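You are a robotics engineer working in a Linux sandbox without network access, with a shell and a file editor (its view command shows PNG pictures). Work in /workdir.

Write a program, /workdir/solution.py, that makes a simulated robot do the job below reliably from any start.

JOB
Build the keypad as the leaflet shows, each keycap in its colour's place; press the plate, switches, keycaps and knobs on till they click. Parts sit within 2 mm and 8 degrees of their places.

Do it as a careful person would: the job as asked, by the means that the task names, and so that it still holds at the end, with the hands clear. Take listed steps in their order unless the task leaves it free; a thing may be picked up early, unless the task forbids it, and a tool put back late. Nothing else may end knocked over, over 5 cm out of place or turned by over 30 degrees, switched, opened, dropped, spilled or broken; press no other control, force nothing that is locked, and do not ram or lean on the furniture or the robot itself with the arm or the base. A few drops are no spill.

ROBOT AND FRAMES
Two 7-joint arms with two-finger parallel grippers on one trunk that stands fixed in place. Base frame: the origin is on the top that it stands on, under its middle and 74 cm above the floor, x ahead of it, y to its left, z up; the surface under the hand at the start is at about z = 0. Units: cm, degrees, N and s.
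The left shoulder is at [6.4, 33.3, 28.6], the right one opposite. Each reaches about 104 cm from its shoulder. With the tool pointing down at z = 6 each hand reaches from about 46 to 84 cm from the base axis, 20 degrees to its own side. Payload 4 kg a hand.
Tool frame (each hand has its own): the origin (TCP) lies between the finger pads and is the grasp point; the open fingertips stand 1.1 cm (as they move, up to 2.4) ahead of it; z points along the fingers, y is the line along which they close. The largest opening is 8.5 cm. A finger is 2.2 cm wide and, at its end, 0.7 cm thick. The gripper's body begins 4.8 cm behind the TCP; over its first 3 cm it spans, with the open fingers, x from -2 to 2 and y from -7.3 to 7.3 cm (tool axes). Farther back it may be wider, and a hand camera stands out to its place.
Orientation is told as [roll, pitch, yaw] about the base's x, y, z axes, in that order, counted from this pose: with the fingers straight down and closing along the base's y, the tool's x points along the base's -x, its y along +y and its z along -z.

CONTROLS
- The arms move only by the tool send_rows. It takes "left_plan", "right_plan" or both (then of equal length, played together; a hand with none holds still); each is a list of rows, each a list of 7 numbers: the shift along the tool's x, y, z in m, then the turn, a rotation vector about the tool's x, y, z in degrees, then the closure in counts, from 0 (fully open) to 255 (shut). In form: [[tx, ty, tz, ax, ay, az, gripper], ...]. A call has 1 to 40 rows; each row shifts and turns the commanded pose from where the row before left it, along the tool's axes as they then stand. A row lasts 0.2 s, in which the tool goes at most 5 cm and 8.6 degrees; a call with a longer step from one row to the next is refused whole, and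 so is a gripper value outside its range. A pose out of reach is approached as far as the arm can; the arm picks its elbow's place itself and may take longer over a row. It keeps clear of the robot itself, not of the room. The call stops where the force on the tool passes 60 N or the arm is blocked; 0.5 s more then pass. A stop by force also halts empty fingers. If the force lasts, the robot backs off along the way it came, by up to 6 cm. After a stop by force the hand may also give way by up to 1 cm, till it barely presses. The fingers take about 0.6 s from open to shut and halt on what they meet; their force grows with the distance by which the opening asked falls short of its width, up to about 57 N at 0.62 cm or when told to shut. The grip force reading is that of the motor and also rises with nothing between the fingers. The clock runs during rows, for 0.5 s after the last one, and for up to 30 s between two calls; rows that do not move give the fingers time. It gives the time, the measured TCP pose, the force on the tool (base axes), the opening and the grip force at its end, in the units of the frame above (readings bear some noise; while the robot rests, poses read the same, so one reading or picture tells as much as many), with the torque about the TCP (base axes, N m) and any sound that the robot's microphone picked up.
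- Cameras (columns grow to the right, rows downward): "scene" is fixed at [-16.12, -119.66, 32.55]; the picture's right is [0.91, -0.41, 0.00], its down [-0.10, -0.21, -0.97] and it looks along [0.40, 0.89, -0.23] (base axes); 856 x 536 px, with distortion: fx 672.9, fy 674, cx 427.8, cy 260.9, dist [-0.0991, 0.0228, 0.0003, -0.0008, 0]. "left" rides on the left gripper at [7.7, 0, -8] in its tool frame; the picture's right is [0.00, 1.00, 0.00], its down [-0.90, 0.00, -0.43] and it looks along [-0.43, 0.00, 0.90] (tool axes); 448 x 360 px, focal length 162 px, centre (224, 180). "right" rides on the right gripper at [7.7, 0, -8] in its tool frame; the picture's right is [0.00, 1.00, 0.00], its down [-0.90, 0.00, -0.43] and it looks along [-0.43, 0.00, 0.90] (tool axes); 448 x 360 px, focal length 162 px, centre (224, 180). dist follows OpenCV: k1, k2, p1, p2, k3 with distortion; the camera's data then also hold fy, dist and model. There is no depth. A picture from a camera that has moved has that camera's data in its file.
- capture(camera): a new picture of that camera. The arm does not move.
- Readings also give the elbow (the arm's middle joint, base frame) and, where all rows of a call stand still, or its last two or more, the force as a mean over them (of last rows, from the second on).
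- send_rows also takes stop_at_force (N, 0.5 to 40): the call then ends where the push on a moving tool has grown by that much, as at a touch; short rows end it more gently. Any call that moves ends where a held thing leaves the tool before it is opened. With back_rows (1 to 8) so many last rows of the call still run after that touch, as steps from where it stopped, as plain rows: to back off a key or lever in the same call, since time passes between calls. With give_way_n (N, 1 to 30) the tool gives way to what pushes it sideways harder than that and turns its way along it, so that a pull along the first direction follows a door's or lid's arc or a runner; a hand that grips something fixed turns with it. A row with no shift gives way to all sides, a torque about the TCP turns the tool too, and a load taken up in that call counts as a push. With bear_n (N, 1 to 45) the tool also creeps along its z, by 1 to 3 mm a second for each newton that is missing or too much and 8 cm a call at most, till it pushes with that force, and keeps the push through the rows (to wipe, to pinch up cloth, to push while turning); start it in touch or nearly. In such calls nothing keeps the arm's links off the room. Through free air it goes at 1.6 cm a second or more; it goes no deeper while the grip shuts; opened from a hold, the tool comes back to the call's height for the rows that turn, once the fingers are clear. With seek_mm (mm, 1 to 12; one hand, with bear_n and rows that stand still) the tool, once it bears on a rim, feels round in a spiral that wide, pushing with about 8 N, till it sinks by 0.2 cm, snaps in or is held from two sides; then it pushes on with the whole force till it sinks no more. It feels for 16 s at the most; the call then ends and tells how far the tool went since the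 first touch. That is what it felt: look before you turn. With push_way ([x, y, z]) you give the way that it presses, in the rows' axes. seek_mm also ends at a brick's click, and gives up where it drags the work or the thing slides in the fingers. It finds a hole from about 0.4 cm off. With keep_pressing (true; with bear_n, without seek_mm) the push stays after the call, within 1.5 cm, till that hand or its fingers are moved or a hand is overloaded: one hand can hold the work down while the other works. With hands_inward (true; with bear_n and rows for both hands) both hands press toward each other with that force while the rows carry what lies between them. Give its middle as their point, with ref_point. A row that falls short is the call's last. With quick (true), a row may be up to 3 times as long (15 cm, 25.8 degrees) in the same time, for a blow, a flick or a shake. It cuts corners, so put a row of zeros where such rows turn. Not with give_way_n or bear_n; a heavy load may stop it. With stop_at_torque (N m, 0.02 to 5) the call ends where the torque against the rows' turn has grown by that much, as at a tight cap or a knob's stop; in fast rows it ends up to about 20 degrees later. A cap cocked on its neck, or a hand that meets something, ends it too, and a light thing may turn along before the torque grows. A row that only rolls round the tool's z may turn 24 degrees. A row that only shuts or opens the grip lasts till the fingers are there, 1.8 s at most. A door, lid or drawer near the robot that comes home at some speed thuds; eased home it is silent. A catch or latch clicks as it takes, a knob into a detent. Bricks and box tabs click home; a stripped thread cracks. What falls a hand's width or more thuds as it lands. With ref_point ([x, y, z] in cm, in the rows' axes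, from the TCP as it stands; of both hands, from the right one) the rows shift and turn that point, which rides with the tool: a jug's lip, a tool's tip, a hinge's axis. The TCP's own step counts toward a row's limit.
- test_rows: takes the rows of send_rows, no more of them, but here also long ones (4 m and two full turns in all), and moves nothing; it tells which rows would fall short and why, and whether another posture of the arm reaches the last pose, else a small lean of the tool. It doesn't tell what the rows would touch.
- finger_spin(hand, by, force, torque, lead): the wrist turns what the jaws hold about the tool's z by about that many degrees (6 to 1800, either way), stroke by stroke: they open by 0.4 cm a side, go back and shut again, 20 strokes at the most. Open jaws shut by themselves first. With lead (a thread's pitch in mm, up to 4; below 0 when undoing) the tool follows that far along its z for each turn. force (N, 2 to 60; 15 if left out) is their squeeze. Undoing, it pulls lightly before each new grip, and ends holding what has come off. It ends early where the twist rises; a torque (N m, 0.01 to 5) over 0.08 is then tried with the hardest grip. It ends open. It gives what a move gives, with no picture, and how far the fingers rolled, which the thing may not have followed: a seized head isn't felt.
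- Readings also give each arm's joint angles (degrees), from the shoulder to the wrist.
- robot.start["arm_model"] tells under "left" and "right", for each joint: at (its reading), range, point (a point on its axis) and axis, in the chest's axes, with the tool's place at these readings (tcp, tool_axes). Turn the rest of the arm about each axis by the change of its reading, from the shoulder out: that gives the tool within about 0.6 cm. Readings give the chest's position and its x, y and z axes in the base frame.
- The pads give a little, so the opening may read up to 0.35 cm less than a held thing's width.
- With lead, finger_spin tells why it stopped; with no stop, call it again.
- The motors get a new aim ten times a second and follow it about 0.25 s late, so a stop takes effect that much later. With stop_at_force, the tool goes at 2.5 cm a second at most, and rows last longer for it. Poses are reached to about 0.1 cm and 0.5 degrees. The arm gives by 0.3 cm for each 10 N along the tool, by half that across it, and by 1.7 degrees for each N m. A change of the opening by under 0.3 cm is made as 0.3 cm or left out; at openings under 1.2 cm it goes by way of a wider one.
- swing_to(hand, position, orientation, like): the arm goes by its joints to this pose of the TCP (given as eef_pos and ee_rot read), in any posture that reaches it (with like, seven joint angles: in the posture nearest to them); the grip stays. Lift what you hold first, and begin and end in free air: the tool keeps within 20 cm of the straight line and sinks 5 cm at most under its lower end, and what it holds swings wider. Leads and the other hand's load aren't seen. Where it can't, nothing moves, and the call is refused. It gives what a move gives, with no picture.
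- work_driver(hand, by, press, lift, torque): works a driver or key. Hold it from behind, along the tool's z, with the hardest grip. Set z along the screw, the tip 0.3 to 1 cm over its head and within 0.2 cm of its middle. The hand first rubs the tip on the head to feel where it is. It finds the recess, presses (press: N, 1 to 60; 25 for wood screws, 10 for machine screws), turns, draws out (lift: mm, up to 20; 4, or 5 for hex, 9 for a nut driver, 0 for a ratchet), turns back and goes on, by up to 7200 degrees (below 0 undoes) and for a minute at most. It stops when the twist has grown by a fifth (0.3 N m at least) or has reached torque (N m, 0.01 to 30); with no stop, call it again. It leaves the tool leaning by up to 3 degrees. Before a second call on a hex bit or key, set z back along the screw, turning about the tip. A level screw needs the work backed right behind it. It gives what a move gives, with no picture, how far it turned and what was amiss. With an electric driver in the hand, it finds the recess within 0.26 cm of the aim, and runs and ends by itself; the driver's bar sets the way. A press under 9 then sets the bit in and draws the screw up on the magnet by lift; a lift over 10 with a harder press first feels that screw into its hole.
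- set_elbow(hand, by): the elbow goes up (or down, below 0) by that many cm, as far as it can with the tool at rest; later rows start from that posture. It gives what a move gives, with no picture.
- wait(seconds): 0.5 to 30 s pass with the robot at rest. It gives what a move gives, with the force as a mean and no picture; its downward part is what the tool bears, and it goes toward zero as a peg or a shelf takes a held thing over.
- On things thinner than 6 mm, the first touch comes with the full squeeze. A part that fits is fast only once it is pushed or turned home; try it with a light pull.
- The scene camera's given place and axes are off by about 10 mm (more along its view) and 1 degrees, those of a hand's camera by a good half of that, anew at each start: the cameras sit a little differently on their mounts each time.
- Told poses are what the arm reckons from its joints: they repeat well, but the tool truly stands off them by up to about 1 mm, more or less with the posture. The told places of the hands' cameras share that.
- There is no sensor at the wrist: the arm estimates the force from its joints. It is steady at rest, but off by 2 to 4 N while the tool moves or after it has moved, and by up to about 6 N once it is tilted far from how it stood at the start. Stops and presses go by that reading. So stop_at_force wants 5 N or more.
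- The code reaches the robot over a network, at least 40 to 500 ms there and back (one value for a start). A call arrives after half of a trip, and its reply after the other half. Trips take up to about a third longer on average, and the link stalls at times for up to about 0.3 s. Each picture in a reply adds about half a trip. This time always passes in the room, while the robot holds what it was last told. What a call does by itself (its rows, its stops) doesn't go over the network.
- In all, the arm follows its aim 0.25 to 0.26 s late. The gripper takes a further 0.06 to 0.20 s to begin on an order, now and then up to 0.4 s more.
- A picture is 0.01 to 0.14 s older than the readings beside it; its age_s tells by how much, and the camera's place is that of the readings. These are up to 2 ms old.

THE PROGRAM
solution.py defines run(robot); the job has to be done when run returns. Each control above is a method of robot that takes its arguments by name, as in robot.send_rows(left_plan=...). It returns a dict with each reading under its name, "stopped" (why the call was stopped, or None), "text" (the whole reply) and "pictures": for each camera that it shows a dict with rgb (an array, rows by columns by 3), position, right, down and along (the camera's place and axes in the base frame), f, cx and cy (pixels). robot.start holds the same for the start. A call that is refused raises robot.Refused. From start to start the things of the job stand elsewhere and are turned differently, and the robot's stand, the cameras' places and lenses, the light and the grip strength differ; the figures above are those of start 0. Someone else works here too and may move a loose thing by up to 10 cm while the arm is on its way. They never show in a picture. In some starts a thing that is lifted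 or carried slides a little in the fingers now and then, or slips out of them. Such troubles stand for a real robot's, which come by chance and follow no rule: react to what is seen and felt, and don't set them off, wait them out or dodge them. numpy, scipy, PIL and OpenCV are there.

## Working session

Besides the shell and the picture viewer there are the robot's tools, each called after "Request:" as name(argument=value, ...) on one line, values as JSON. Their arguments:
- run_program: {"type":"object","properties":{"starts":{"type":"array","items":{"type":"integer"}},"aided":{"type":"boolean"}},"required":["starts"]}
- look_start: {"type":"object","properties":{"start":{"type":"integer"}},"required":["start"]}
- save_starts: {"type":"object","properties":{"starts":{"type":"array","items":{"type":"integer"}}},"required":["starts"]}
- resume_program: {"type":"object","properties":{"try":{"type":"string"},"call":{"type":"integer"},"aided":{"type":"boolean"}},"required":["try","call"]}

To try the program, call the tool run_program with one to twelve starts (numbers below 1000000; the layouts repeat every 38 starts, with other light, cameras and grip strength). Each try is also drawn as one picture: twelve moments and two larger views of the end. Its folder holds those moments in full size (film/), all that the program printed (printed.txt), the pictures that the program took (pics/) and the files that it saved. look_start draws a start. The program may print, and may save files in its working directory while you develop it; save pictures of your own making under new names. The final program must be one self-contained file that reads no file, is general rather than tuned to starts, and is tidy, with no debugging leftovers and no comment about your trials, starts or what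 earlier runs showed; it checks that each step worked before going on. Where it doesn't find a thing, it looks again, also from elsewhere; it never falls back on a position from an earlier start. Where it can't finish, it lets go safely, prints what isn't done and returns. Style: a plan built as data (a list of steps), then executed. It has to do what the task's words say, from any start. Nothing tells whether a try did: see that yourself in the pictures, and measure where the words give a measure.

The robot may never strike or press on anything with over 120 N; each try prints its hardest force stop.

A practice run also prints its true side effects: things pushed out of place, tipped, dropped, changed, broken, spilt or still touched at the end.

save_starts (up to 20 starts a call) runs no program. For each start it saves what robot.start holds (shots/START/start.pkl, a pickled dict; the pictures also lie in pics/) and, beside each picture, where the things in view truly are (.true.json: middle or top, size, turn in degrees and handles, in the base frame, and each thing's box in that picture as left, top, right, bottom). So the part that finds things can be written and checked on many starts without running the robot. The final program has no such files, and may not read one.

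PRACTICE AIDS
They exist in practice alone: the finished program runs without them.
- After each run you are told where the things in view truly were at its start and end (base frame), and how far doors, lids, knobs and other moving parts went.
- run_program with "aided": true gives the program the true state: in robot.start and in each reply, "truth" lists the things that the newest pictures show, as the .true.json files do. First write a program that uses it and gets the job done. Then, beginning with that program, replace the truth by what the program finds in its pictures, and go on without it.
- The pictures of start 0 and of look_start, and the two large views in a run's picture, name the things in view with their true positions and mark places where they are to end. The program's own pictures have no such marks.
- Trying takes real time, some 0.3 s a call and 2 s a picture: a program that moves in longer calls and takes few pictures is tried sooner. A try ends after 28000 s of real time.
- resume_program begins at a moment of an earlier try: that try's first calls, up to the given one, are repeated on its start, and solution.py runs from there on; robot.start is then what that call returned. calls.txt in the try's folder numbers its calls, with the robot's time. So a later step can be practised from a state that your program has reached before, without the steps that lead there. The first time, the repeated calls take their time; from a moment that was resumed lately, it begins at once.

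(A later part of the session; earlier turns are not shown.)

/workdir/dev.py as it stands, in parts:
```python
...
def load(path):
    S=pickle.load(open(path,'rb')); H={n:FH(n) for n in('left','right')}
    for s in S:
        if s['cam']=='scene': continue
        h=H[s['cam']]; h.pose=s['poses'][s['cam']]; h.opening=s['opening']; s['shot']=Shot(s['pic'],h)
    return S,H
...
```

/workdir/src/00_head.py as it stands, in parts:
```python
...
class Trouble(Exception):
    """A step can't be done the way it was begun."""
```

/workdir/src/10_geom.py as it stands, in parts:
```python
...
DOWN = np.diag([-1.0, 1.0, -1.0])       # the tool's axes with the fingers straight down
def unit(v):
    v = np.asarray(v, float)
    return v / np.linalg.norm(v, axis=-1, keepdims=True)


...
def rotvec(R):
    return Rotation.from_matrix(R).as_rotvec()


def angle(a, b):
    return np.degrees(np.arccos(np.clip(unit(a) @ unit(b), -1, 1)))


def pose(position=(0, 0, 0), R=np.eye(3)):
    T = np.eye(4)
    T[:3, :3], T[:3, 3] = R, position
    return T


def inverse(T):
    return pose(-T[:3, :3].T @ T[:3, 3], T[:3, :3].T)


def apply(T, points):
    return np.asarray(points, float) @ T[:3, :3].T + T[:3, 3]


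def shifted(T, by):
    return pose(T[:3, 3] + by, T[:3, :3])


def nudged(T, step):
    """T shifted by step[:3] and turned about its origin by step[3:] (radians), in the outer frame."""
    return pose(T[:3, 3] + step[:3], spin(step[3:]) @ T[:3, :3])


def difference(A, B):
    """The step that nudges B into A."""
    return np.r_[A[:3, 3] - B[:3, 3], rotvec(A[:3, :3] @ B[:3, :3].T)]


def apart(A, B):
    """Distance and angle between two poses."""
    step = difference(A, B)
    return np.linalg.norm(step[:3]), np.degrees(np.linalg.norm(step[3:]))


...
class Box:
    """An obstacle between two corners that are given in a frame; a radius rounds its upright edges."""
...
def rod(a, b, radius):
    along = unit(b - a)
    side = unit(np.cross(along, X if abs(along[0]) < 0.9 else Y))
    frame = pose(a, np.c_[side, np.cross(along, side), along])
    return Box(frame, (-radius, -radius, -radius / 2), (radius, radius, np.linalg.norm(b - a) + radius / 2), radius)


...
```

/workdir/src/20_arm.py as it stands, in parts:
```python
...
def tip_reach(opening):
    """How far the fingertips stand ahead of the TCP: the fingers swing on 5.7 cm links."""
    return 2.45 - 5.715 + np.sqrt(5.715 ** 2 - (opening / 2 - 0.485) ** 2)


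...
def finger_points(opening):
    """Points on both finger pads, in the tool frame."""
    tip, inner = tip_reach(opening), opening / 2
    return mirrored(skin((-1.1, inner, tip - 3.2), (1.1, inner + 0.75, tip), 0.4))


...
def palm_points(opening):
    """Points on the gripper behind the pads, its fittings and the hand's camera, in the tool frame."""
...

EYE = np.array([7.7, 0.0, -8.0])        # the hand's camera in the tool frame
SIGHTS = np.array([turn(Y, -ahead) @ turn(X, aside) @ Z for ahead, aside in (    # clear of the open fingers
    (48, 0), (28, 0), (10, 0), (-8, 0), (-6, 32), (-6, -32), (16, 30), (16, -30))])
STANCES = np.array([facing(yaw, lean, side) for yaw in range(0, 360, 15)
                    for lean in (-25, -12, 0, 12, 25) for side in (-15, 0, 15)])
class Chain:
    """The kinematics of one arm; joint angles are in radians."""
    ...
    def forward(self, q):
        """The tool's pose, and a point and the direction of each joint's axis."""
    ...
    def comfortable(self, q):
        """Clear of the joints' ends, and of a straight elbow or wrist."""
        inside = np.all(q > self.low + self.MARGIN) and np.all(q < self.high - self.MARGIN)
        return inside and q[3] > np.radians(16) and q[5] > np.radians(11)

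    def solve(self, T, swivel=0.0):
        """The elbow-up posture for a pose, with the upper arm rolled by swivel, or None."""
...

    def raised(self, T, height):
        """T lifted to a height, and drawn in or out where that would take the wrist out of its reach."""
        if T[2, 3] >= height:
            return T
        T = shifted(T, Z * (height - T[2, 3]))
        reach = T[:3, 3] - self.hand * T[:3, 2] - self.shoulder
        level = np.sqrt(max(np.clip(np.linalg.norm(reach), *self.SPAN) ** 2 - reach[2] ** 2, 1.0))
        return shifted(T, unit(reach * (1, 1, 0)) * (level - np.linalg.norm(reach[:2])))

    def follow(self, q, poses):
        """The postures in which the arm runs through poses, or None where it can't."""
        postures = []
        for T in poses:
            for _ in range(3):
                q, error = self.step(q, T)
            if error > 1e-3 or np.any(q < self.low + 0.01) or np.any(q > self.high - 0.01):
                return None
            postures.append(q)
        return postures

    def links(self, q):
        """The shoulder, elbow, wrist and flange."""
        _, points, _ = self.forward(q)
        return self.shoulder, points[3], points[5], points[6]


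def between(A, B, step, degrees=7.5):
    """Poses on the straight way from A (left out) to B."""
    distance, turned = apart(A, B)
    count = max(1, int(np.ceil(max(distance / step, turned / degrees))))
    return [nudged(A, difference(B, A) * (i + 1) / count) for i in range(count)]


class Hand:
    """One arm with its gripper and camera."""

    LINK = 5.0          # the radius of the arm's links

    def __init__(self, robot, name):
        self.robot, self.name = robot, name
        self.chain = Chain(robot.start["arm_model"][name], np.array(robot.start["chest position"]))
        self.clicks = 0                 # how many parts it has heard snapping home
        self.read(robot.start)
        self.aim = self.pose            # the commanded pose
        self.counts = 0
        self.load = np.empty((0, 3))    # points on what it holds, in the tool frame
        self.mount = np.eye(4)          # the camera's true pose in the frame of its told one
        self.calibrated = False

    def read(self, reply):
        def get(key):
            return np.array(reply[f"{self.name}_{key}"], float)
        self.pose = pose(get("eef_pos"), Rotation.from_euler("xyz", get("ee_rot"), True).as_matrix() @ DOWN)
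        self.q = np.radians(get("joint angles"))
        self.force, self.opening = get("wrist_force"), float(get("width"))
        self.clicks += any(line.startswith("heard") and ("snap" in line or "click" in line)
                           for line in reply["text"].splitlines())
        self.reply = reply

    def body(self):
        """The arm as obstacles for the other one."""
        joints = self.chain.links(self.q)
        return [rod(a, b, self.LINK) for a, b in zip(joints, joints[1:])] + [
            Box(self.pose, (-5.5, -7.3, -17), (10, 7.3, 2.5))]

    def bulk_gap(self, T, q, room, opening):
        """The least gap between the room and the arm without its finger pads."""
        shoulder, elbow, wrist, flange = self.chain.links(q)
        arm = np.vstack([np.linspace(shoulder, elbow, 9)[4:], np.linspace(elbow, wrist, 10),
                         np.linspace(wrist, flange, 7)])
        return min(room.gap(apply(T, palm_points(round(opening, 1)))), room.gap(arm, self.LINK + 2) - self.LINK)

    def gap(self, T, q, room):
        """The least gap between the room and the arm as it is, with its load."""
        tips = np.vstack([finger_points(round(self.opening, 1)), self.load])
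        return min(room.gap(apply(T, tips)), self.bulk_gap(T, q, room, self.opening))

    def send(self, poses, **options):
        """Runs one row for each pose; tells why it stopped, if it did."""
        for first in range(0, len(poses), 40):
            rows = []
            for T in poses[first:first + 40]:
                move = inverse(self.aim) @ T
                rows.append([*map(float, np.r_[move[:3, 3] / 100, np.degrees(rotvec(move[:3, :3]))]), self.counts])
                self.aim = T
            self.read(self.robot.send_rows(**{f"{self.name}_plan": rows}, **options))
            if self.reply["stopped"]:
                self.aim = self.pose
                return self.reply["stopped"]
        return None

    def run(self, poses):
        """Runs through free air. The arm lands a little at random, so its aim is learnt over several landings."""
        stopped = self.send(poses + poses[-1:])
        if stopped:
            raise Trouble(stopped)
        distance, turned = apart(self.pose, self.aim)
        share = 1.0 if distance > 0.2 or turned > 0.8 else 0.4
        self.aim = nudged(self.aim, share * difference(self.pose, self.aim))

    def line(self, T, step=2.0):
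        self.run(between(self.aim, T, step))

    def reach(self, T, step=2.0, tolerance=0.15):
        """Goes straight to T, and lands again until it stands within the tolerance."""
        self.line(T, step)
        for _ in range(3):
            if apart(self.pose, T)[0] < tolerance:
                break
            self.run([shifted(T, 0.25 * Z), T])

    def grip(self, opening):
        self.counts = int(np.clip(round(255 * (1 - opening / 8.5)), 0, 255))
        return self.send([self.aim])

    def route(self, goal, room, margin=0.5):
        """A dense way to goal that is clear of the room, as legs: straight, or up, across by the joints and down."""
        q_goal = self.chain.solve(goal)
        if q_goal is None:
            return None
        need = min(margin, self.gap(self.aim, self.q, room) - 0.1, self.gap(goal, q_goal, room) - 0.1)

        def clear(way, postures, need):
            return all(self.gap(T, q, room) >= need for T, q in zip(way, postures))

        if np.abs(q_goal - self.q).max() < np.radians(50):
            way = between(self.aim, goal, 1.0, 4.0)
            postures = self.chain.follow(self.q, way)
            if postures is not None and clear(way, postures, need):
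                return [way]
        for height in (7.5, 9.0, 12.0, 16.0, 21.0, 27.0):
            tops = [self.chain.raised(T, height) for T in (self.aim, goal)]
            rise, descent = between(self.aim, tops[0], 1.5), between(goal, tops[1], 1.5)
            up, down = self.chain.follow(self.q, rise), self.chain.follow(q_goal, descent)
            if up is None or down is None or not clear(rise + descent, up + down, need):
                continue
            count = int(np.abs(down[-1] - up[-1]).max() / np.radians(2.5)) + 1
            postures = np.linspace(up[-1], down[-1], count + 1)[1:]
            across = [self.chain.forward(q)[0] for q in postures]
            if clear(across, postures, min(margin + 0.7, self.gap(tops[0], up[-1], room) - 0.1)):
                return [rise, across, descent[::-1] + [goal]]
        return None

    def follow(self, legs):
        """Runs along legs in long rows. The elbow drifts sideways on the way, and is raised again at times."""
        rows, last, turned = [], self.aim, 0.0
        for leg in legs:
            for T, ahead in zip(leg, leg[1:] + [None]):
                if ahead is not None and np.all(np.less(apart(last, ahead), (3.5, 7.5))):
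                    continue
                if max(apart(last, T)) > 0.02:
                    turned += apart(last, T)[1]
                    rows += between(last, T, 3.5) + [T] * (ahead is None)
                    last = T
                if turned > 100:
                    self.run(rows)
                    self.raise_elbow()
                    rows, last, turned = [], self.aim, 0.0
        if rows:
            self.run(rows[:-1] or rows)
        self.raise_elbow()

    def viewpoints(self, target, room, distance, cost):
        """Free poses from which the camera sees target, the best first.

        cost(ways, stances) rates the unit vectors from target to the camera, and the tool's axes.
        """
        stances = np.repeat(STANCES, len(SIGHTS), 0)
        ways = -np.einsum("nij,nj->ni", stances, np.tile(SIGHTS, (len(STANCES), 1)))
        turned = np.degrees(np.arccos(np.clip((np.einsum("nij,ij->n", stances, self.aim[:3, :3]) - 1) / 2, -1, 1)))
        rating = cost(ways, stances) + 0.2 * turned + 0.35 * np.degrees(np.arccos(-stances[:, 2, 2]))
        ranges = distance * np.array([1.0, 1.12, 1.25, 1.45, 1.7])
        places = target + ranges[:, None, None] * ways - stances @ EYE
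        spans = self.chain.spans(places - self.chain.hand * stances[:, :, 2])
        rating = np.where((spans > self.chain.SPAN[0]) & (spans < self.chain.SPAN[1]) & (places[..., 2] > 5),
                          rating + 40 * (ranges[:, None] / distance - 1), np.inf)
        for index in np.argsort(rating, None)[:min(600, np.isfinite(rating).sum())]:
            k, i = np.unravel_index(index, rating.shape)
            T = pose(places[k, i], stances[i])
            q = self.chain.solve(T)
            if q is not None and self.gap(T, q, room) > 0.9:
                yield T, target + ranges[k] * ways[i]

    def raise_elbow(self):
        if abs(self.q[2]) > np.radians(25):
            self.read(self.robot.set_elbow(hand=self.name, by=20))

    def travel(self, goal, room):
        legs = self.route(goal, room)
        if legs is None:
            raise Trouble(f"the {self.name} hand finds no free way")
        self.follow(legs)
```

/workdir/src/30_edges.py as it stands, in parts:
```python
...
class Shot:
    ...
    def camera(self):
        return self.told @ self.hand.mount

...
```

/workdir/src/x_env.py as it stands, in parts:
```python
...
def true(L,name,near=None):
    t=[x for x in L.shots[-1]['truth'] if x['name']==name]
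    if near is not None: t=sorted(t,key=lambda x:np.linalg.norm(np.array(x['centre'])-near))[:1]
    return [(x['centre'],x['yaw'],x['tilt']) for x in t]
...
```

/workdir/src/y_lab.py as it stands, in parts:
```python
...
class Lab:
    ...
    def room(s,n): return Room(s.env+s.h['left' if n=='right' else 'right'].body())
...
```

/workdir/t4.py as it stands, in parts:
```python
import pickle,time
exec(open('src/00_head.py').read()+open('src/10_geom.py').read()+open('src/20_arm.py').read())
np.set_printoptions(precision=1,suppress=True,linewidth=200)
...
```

View /workdir/tmp/map.png

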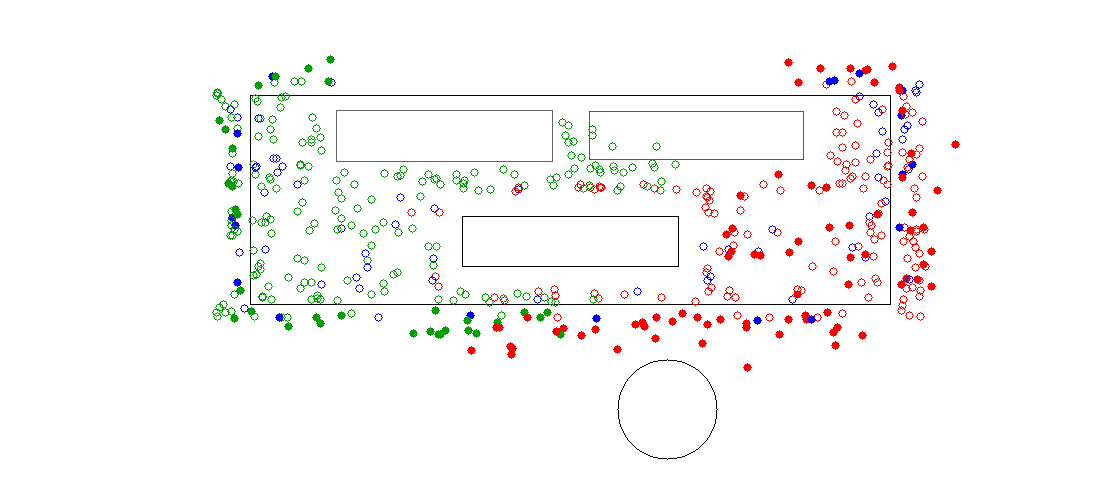

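```bash
cd /workdir && ls runs/013_start0 runs/012_start0 | head -30; grep -h -i "heard" runs/01[0-4]_start0/printed.txt | cut -c1-200 | sort | uniq -c | sort -rn | head; cat mkcal.py; python3 -c "
import json;d=json.load(open('shots/5/pics/000_scene.true.json'));print([x for x in (d if isinstance(d,list) else d['things']) if x.get('tilt',0)>10][:2])"
```

```text
runs/012_start0:
calls.txt
film
film.png
pics
printed.txt
shots.pkl
solution.py

runs/013_start0:
calls.txt
film
film.png
pics
printed.txt
shots.pkl
solution.py
      1 press 35 t 123.6 tip [ 21.74 -43.4    2.75] F [-1.   0.4 34.9] w 0.0 g 47.0 | heard: snap
      1 press 18 t 237.7 tip [ 21.68 -35.05   3.91] F [-2.5  6.9 18. ] w 1.96 g 56.7 | heard: snap
      1 press 18 t 197.1 tip [ 21.66 -37.11   4.17] F [ 2.3  2.3 18.1] w 1.81 g 57.2 | heard: snap
      1 press 10 t 156.6 tip [ 21.67 -37.97   3.86] F [-0.2  2.  10. ] w 0.0 g 46.7 | heard: snap
from dev import *
out={}
for f in sorted(glob.glob('runs/01[56]_start*/shots.pkl')):
    st=int(f.split('start')[1].split('/')[0]); S,H=load(f); dy=5 if st==33 else 0
    P={'case':pose((21.7,-43+dy,1)),'circuit board':pose((31.3,-30.4+dy,2.2)),'plate':pose((31.3,-55.6+dy,2.2))}
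    D={k:spread((.3,.3,.04),(.1,.1,1)) for k in P}; out[st]={}
    for n in('right','left'):
        t=time.time()
        Q,ss=calibrate(H[n],[s['shot'] for s in S if s['cam']==n and s['tag'] in('cal','survey')],P,D)
        out[st][n]=H[n].mount
        print(st,n,len(ss),deg(difference(H[n].mount,np.eye(4))).round(2),[deg(difference(Q[k],P[k]))[[0,1,2,5]].round(2) for k in P][:2],round(time.time()-t,1))
pickle.dump(out,open('tmp/mounts.pkl','wb'))
[{'name': 'key switch', 'centre': [37.4, -15.0, 0.7], 'size': [1.6, 1.6, 1.8], 'yaw': -90.0, 'tilt': 107, 'foot_top_z': [-0.3, 1.7], 'box': [227, 412, 243, 430]}, {'name': 'key switch', 'centre': [10.2, -25.3, 0.8], 'size': [1.6, 1.6, 1.8], 'yaw': -166.0, 'tilt': 136, 'foot_top_z': [-0.4, 1.9], 'box': [472, 407, 486, 424]}]
```

```bash
cd /workdir && for r in 012 013 014; do echo == $r; cut -c1-170 runs/${r}_start0/printed.txt | head -42; done
```

```text
== 012
keys ['stopped', 'text', 't', 'chest position', 'chest axes', 'truth', 'pictures', 'arm_model']
right t 130.7 [ 22. -66.  16.] err [-0.07 -0.05 -0.01  0.    0.3  -0.3 ] dq [-37.   9. -51.  -1.  28.   5. -29.]
left t 134.5 [ 18.8 -29.3   7.1] err [ 0.04 -0.02 -0.03  0.17  0.1  -0.1 ] dq [ 12.   2.  26.   0. -25.   3.  15.]
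    above [([18.9, -29.4, 1.9], -61.0, 0)]
    at [([18.9, -29.4, 1.9], -61.0, 0)]
grip t 137.8 tip [ 18.94 -29.36   1.68] F [ 1.2 -1.9 -0.2] w 1.48 g 16.3 | 
    gripped [([19.0, -29.4, 1.9], -61.0, 8)]
    lifted [([18.9, -29.4, 6.4], -61.0, 8)]
over t 142.9 tip [ 21.7  -37.8    3.77] F [-1.1 -1.2  0.1] w 1.48 g 15.9 | 
    over [([21.7, -37.8, 4.0], -90.0, 8)]
down t 146.8 tip [ 21.7  -37.84   3.23] F [-0.6  1.3  0.5] w 1.48 g 16.4 | stopped in row 15 (left hand): the force on the tool changed by as much as was asked; the comma
    down [([21.7, -37.9, 3.5], -90.0, 8)]
    left [([21.7, -37.8, 3.2], -89.0, 0)]
press 5 t 154.2 tip [ 21.7  -37.96   3.98] F [1.  0.2 5.2] w 0.0 g 46.6 | 
     [([21.7, -37.9, 3.1], -90.0, 1)]
press 10 t 156.6 tip [ 21.67 -37.97   3.86] F [-0.2  2.  10. ] w 0.0 g 46.7 | heard: snap
     [([21.7, -37.8, 3.0], -90.0, 0)]
press 15 t 159.0 tip [ 21.68 -37.98   3.85] F [-0.7  4.6 15. ] w 0.0 g 46.5 | 
     [([21.7, -37.8, 3.0], -90.0, 0)]
press 20 t 161.4 tip [ 21.7  -38.05   3.85] F [-1.2  6.5 19.7] w 0.0 g 46.7 | 
     [([21.7, -37.8, 3.0], -90.0, 0)]
press 25 t 163.8 tip [ 21.71 -38.09   3.84] F [-1.3  7.6 25. ] w 0.0 g 46.7 | 
     [([21.7, -37.9, 3.0], -90.0, 0)]
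press 35 t 166.3 tip [ 21.72 -38.1    3.83] F [-2.5 13.1 35.1] w 0.0 g 46.8 | 
     [([21.7, -37.9, 3.0], -90.0, 0)]
    done [([21.7, -37.9, 3.0], -90.0, 0)]
== 013
keys ['stopped', 'text', 't', 'chest position', 'chest axes', 'truth', 'pictures', 'arm_model']
start t 167.7 tip [ 21.77 -37.89   3.9 ] F [ 0.7 -3.8  0.9] w 0.0 g 45.6 | 
left t 171.4 [ 25. -10.  18.] err [-0.14 -0.02 -0.01 -0.2  -0.    0.2 ] dq [ 13.   0.  19.   1. -11.   0.   9.]
right t 175.3 [ 16.6 -50.1   6.7] err [-0.03  0.01 -0.01 -0.13  0.04  0.15] dq [-19.  10. -30.  -1.  21.   7. -26.]
    above [([16.5, -49.7, 1.6], -68.0, 0)]
    at [([16.5, -49.7, 1.6], -68.0, 0)]
grip t 178.9 tip [ 16.19 -49.03   1.6 ] F [-0.1 -1.2  0.6] w 1.81 g 56.3 | 
    gripped [([16.5, -49.8, 1.6], -68.0, 0)]
    lifted [([16.5, -49.8, 7.1], -68.0, 0)]
over t 184.4 tip [ 21.61 -37.12   4.75] F [ 0.4 -1.6 -0.1] w 1.81 g 56.7 | 
    over [([21.6, -37.9, 4.7], -90.0, 0)]
down t 187.4 tip [ 21.66 -37.06   4.34] F [1.1 0.  0.5] w 1.81 g 56.9 | stopped in row 11 (right hand): the force on the tool changed by as much as was asked; the command
    down [([21.6, -37.9, 4.3], -90.0, 0)]
press 6 t 189.8 tip [ 21.65 -37.1    4.27] F [ 1.  -0.3  6.8] w 1.81 g 56.8 | 
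     [([21.6, -37.9, 4.2], -90.0, 0)]
press 10 t 192.3 tip [ 21.65 -37.1    4.27] F [ 1.  -0.3  7.3] w 1.81 g 56.7 | 
     [([21.6, -37.9, 4.2], -90.0, 0)]
press 14 t 194.7 tip [ 21.65 -37.1    4.25] F [ 1.2 -0.3 14.2] w 1.81 g 56.5 | 
     [([21.6, -37.9, 4.2], -90.0, 0)]
press 18 t 197.1 tip [ 21.66 -37.11   4.17] F [ 2.3  2.3 18.1] w 1.81 g 57.2 | heard: snap
     [([21.7, -37.9, 4.1], -90.0, 1)]
rest t 198.1 tip [ 21.66 -37.11   4.17] F [ 2.3  2.2 18. ] w 1.81 g 56.5 | 
open t 200.2 tip [ 21.68 -37.12   4.2 ] F [0.8 0.6 1.1] w 2.41 g 0.0 | 
up t 201.5 tip [ 21.67 -37.09   7.72] F [ 0.2 -0.7 -1.3] w 2.41 g 0.0 | 
    left [([21.7, -37.9, 4.1], -90.0, 0)]
right t 205.0 [ 22. -66.  16.] err [-0.02  0.04 -0.31 -0.4   0.1   0.1 ] dq [-35.   8. -48.  -1.  26.   4. -27.]
left t 208.3 [32.2 -9.3  6.8] err [-0.15 -0.01 -0.01  0.1   0.    0.1 ] dq [  9.   0.  14.   0. -13.   1.  11.]
    above [([32.2, -9.3, 0.9], 77.0, 0)]
grip t 212.1 tip [32.04 -9.41  0.35] F [-0.5 -0.2 -1. ] w 1.96 g 56.9 | 
    gripped [([32.1, -9.3, 0.9], 78.0, 0)]
left t 216.7 [ 24.  -29.9  16.4] err [-0.12 -0.07  0.02 -0.    0.3   0.09] dq [  6.   0.  17.   0. -14.   1.   7.]
[[ -0.     -1.      0.     24.   ]
 [ -0.342   0.      0.94  -27.176]
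 [ -0.94    0.     -0.342  12.873]
 [  0.      0.      0.      1.   ]]
no posture right [ 24.  -27.2  12.9]
right t 217.6 [ 22. -66.  16.] err [-0.02  0.05 -0.32 -0.3   0.1   0.1 ] dq [-35.   8. -48.  -0.  26.   4. -27.]
left t 219.5 [ 21.7 -34.8   9.6] err [-0.09 -0.05  0.08 -0.2  -0.    0.1 ] dq [  5.  -0.  16.   1. -15.   0.   5.]
over t 220.8 tip [ 21.62 -34.99   5.53] F [ 0.9 -1.1 -0.9] w 1.96 g 56.1 | 
    over [([21.6, -34.9, 6.0], 78.0, 0)]
down t 228.1 tip [ 21.64 -35.02   4.05] F [-0.5 -1.3  0.5] w 1.96 g 56.6 | stopped in row 32 (left hand): the force on the tool changed by as much as was asked; the comma
    down [([21.6, -35.0, 4.5], 78.0, 0)]
== 014
keys ['stopped', 'text', 't', 'chest position', 'chest axes', 'truth', 'pictures', 'arm_model']
no posture left [ 24.8 -30.    7. ]
left t 283.3 [25.  5. 22.] err [ 0.03 -0.06  0.04 -0.1   0.   -0.2 ] dq [22.  0. 25.  1. -5.  0.  6.]
no posture right [ 26.5 -76.8   3.4]
no posture right [ 21.3 -76.8   3.4]
no posture right [ 21.4 -77.7   3.4]
no posture right [ 21.4 -75.9   3.4]
no posture right [ 26.2 -78.1   3.4]
```

```bash
cd /workdir && python3 - <<'E'
s=open('src/20_arm.py').read()
head,rest=s.split('    def raised(self, T, height):')
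rest=rest[rest.index('    def follow(self, q, poses):'):]
chain_tail=rest[:rest.index('class Hand:')]
s=head+'''    def within(self, T):
        """T, drawn in or out where it would take the wrist out of its reach."""
        reach = T[:3, 3] - self.hand * T[:3, 2] - self.shoulder
        level = np.sqrt(max(np.clip(np.linalg.norm(reach), *self.SPAN) ** 2 - reach[2] ** 2, 1.0))
        return shifted(T, unit(reach * (1, 1, 0)) * (level - np.linalg.norm(reach[:2])))

    def raised(self, T, height):
        return T if T[2, 3] >= height else self.within(shifted(T, Z * (height - T[2, 3])))

'''+chain_tail+'''class Hand:
    """One arm with its gripper and camera."""

    LINK = 5.0          # the radius of the arm's links
    WIDE = 8.5          # the largest opening

    def __init__(self, robot, name, park):
        self.robot, self.name, self.park = robot, name, park
        self.chain = Chain(robot.start["arm_model"][name], np.array(robot.start["chest position"]))
        self.clicks = 0                 # how many parts it has heard snapping home
        self.read(robot.start)
        self.aim = self.pose            # the commanded pose
        self.counts = 0
        self.load = NOTHING             # points on what it holds, in the tool frame
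        self.mount = np.eye(4)          # the camera's true pose in the frame of its told one
        self.calibrated = False
        self.chance = np.random.default_rng(0)

    def read(self, reply):
        def get(key):
            return np.array(reply[f"{self.name}_{key}"], float)
        self.pose = pose(get("eef_pos"), Rotation.from_euler("xyz", get("ee_rot"), True).as_matrix() @ DOWN)
        self.q = np.radians(get("joint angles"))
        self.force, self.opening = get("wrist_force"), float(get("width"))
        self.clicks += any(line.startswith("heard") and ("snap" in line or "click" in line)
                           for line in reply["text"].splitlines())
        self.reply = reply

    def body(self, parked=False):
        """The arm as obstacles for the other one."""
        T, q = (self.park, self.chain.solve(self.park)) if parked else (self.pose, self.q)
        joints = self.chain.links(q)
        return [rod(a, b, self.LINK) for a, b in zip(joints, joints[1:])] + [Box(T, (-5.5, -7.3, -17), (10, 7.3, 2.5))]

    def bulk_gap(self, T, q, room, opening):
        """The least gap between the room and the arm without its finger pads."""
        shoulder, elbow, wrist, flange = self.chain.links(q)
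        arm = np.vstack([np.linspace(shoulder, elbow, 9)[4:], np.linspace(elbow, wrist, 10),
                         np.linspace(wrist, flange, 7)])
        return min(room.gap(apply(T, palm_points(round(opening, 1)))), room.gap(arm, self.LINK + 2) - self.LINK)

    def gap(self, T, q, room, opening=None):
        """The least gap between the room and the arm with its load."""
        opening = self.opening if opening is None else opening
        tips = np.vstack([finger_points(round(opening, 1)), self.load])
        return min(room.gap(apply(T, tips)), self.bulk_gap(T, q, room, opening))

    def miss(self, T):
        """How far the fingertips or the load stand from where T would have them."""
        points = np.vstack([Z * tip_reach(self.opening), self.load])
        return np.linalg.norm(apply(self.pose, points) - apply(T, points), axis=1).max()

    def send(self, poses, **options):
        """Runs one row for each pose; tells why it stopped, if it did."""
        for first in range(0, len(poses), 40):
            rows = []
            for T in poses[first:first + 40]:
                move = inverse(self.aim) @ T
                rows.append([*map(float, np.r_[move[:3, 3] / 100, np.degrees(rotvec(move[:3, :3]))]), self.counts])
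                self.aim = T
            self.read(self.robot.send_rows(**{f"{self.name}_plan": rows}, **options))
            if self.reply["stopped"]:
                self.aim = self.pose
                return self.reply["stopped"]
        return None

    def run(self, poses):
        """Runs through free air. The arm lands a little at random, so its aim is learnt over several landings."""
        stopped = self.send(poses + poses[-1:])
        if stopped:
            raise Trouble(stopped)
        distance, turned = apart(self.pose, self.aim)
        share = 1.0 if distance > 0.2 or turned > 0.8 else 0.5
        self.aim = nudged(self.aim, share * difference(self.pose, self.aim))

    def line(self, T, step=2.0):
        self.run(between(self.aim, T, step))

    def reach(self, T, tolerance, step=1.0):
        """Goes straight to T, and lands again until it stands within the tolerance."""
        self.line(T, step)
        for _ in range(4):
            if self.miss(T) < tolerance:
                break
            self.run([shifted(T, 0.3 * Z), T])
        if self.miss(T) > tolerance + 0.2:
            raise Trouble(f"the {self.name} hand falls short of its aim")

    def feel(self, T, force, step):
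        """Goes straight toward T until it touches something. Tells whether it did."""
        return self.send(between(self.aim, T, step) + [T], stop_at_force=force) is not None

    def bear(self, force, **options):
        """Pushes straight down with a force."""
        return self.send([self.aim] * 6, bear_n=force, push_way=(-self.aim[2, :3]).tolist(), **options)

    def ease(self):
        """Ends a push: it has taken the commanded pose deeper than the tool."""
        for _ in range(3):
            if self.force[2] < 5:
                break
            self.bear(1.5)
        self.aim = self.pose

    def grip(self, opening):
        counts = int(np.clip(round(255 * (1 - opening / self.WIDE)), 0, 255))
        if counts != self.counts:
            self.counts = counts
            self.send([self.aim])

    def route(self, goal, room, margin=0.5):
        """A dense way to goal that is clear of the room, as legs: straight, or up, across by the joints and down."""
        q_goal = self.chain.solve(goal)
        if q_goal is None:
            return None
        need = min(margin, self.gap(self.aim, self.q, room) - 0.1, self.gap(goal, q_goal, room) - 0.1)

        def clear(way, postures, need):
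            return all(self.gap(way[i], postures[i], room) >= need for i in self.chance.permutation(len(way)))

        def across(*stations, need):
            legs = [np.linspace(a, b, int(np.abs(b - a).max() / np.radians(2.5)) + 2)[1:]
                    for a, b in zip(stations, stations[1:])]
            ways = [[self.chain.forward(q)[0] for q in leg] for leg in legs]
            return ways if clear(sum(ways, []), np.vstack(legs), need) else None

        if np.abs(q_goal - self.q).max() < np.radians(50):
            way = between(self.aim, goal, 1.0, 4.0)
            postures = self.chain.follow(self.q, way)
            if postures is not None and clear(way, postures, need):
                return [way]
        ends = []
        for height in (7.5, 9.0, 12.0, 16.0, 21.0, 27.0):
            tops = [self.chain.raised(T, height) for T in (self.aim, goal)]
            rise, descent = between(self.aim, tops[0], 1.5), between(goal, tops[1], 1.5)
            up, down = self.chain.follow(self.q, rise), self.chain.follow(q_goal, descent)
            if up is not None and down is not None and clear(rise + descent, up + down, need):
                wanted = min(margin + 0.7, self.gap(tops[0], up[-1], room) - 0.1, self.gap(tops[1], down[-1], room) - 0.1)
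                ends.append((rise, up[-1], wanted, down[-1], descent[::-1] + [goal]))
                ways = across(up[-1], down[-1], need=wanted)
                if ways:
                    return [rise, *ways, ends[-1][4]]
        for scatter, (rise, up, wanted, down, descent) in zip(np.linspace(5, 35, 150), itertools.cycle(ends)):
            via = up + (down - up) * self.chance.uniform() + self.chance.normal(0, np.radians(scatter), 7)
            via[2] = 0
            ways = self.chain.comfortable(via) and across(up, via, down, need=wanted)
            if ways:
                return [rise, *ways, descent]
        return None

    def follow(self, legs):
        """Runs along legs in long rows. The elbow drifts sideways on the way, and is raised again at times."""
        rows, last, turned = [], self.aim, 0.0
        for leg in legs:
            for T, ahead in zip(leg, leg[1:] + [None]):
                if ahead is not None and np.all(np.less(apart(last, ahead), (3.5, 7.5))):
                    continue
                if max(apart(last, T)) > 0.02:
                    turned += apart(last, T)[1]
                    rows += between(last, T, 3.5) + [T] * (ahead is None)
                    last = T
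                if turned > 100:
                    self.run(rows)
                    self.raise_elbow()
                    rows, last, turned = [], self.aim, 0.0
        if rows:
            self.run(rows[:-1] or rows)
        self.raise_elbow()

    def raise_elbow(self):
        if abs(self.q[2]) > np.radians(25):
            self.read(self.robot.set_elbow(hand=self.name, by=20))

    def travel(self, goal, room):
        legs = self.route(goal, room)
        if legs is None:
            raise Trouble(f"the {self.name} hand finds no free way")
        self.follow(legs)

    def viewpoints(self, target, distance, cost, room, blinds):
        """Poses clear of the room from which the camera sees target past the blinds, the best first.

        cost(ways, stances) rates the unit vectors from target to the camera, and the tool's axes.
        """
        stances = np.repeat(STANCES, len(SIGHTS), 0)
        ways = -np.einsum("nij,nj->ni", stances, np.tile(SIGHTS, (len(STANCES), 1)))
        turned = degrees_of((np.einsum("nij,ij->n", stances, self.aim[:3, :3]) - 1) / 2)
        ranges = np.array([1.0, 1.12, 1.25, 1.45, 1.7])[:, None]
        rating = cost(ways, stances) + 0.2 * turned + 0.35 * degrees_of(-stances[:, 2, 2]) + 40 * ranges
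        eyes = target + distance * ranges[..., None] * ways
        spans = self.chain.spans(eyes - stances @ (EYE + self.chain.hand * Z))
        rating[(spans < self.chain.SPAN[0]) | (spans > self.chain.SPAN[1])] = np.inf
        order = np.argsort(rating, None)[:np.isfinite(rating).sum()]
        for first in range(0, min(len(order), 6000), 300):
            k, i = np.unravel_index(order[first:first + 300], rating.shape)
            places = eyes[k, i] - stances[i] @ EYE
            axis = places[:, None] - np.array([-1, 6, 12, 22, 31])[:, None] * stances[i, None, :, 2]
            free = (room.distance(axis, 6) > (1.5, 3.5, 4.5, 5.5, 5.5)).all(1)
            sight = target + np.linspace(0.15, 1, 12)[:, None] * (eyes[k, i] - target)[:, None]
            for n in np.flatnonzero(free & (blinds.distance(sight) > 0.6).all(1)):
                T = pose(places[n], stances[i[n]])
                q = self.chain.solve(T)
                if q is not None and min(self.gap(T, q, room, opening) for opening in (self.WIDE, 2.0)) > 0.6:
                    yield T
'''
s=s.replace('''EYE = np.array([7.7, 0.0, -8.0]) ''','''NOTHING = np.empty((0, 3))
EYE = np.array([7.7, 0.0, -8.0]) ''')
open('src/20_arm.py','w').write(s)
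g=open('src/10_geom.py').read()
g=g.replace('''def angle(a, b):
    return np.degrees(np.arccos(np.clip(unit(a) @ unit(b), -1, 1)))
''','''def degrees_of(cosine):
    return np.degrees(np.arccos(np.clip(cosine, -1, 1)))


def angle(a, b):
    return degrees_of(unit(a) @ unit(b))
''')
open('src/10_geom.py','w').write(g)
E
```

```text
(no output)
```

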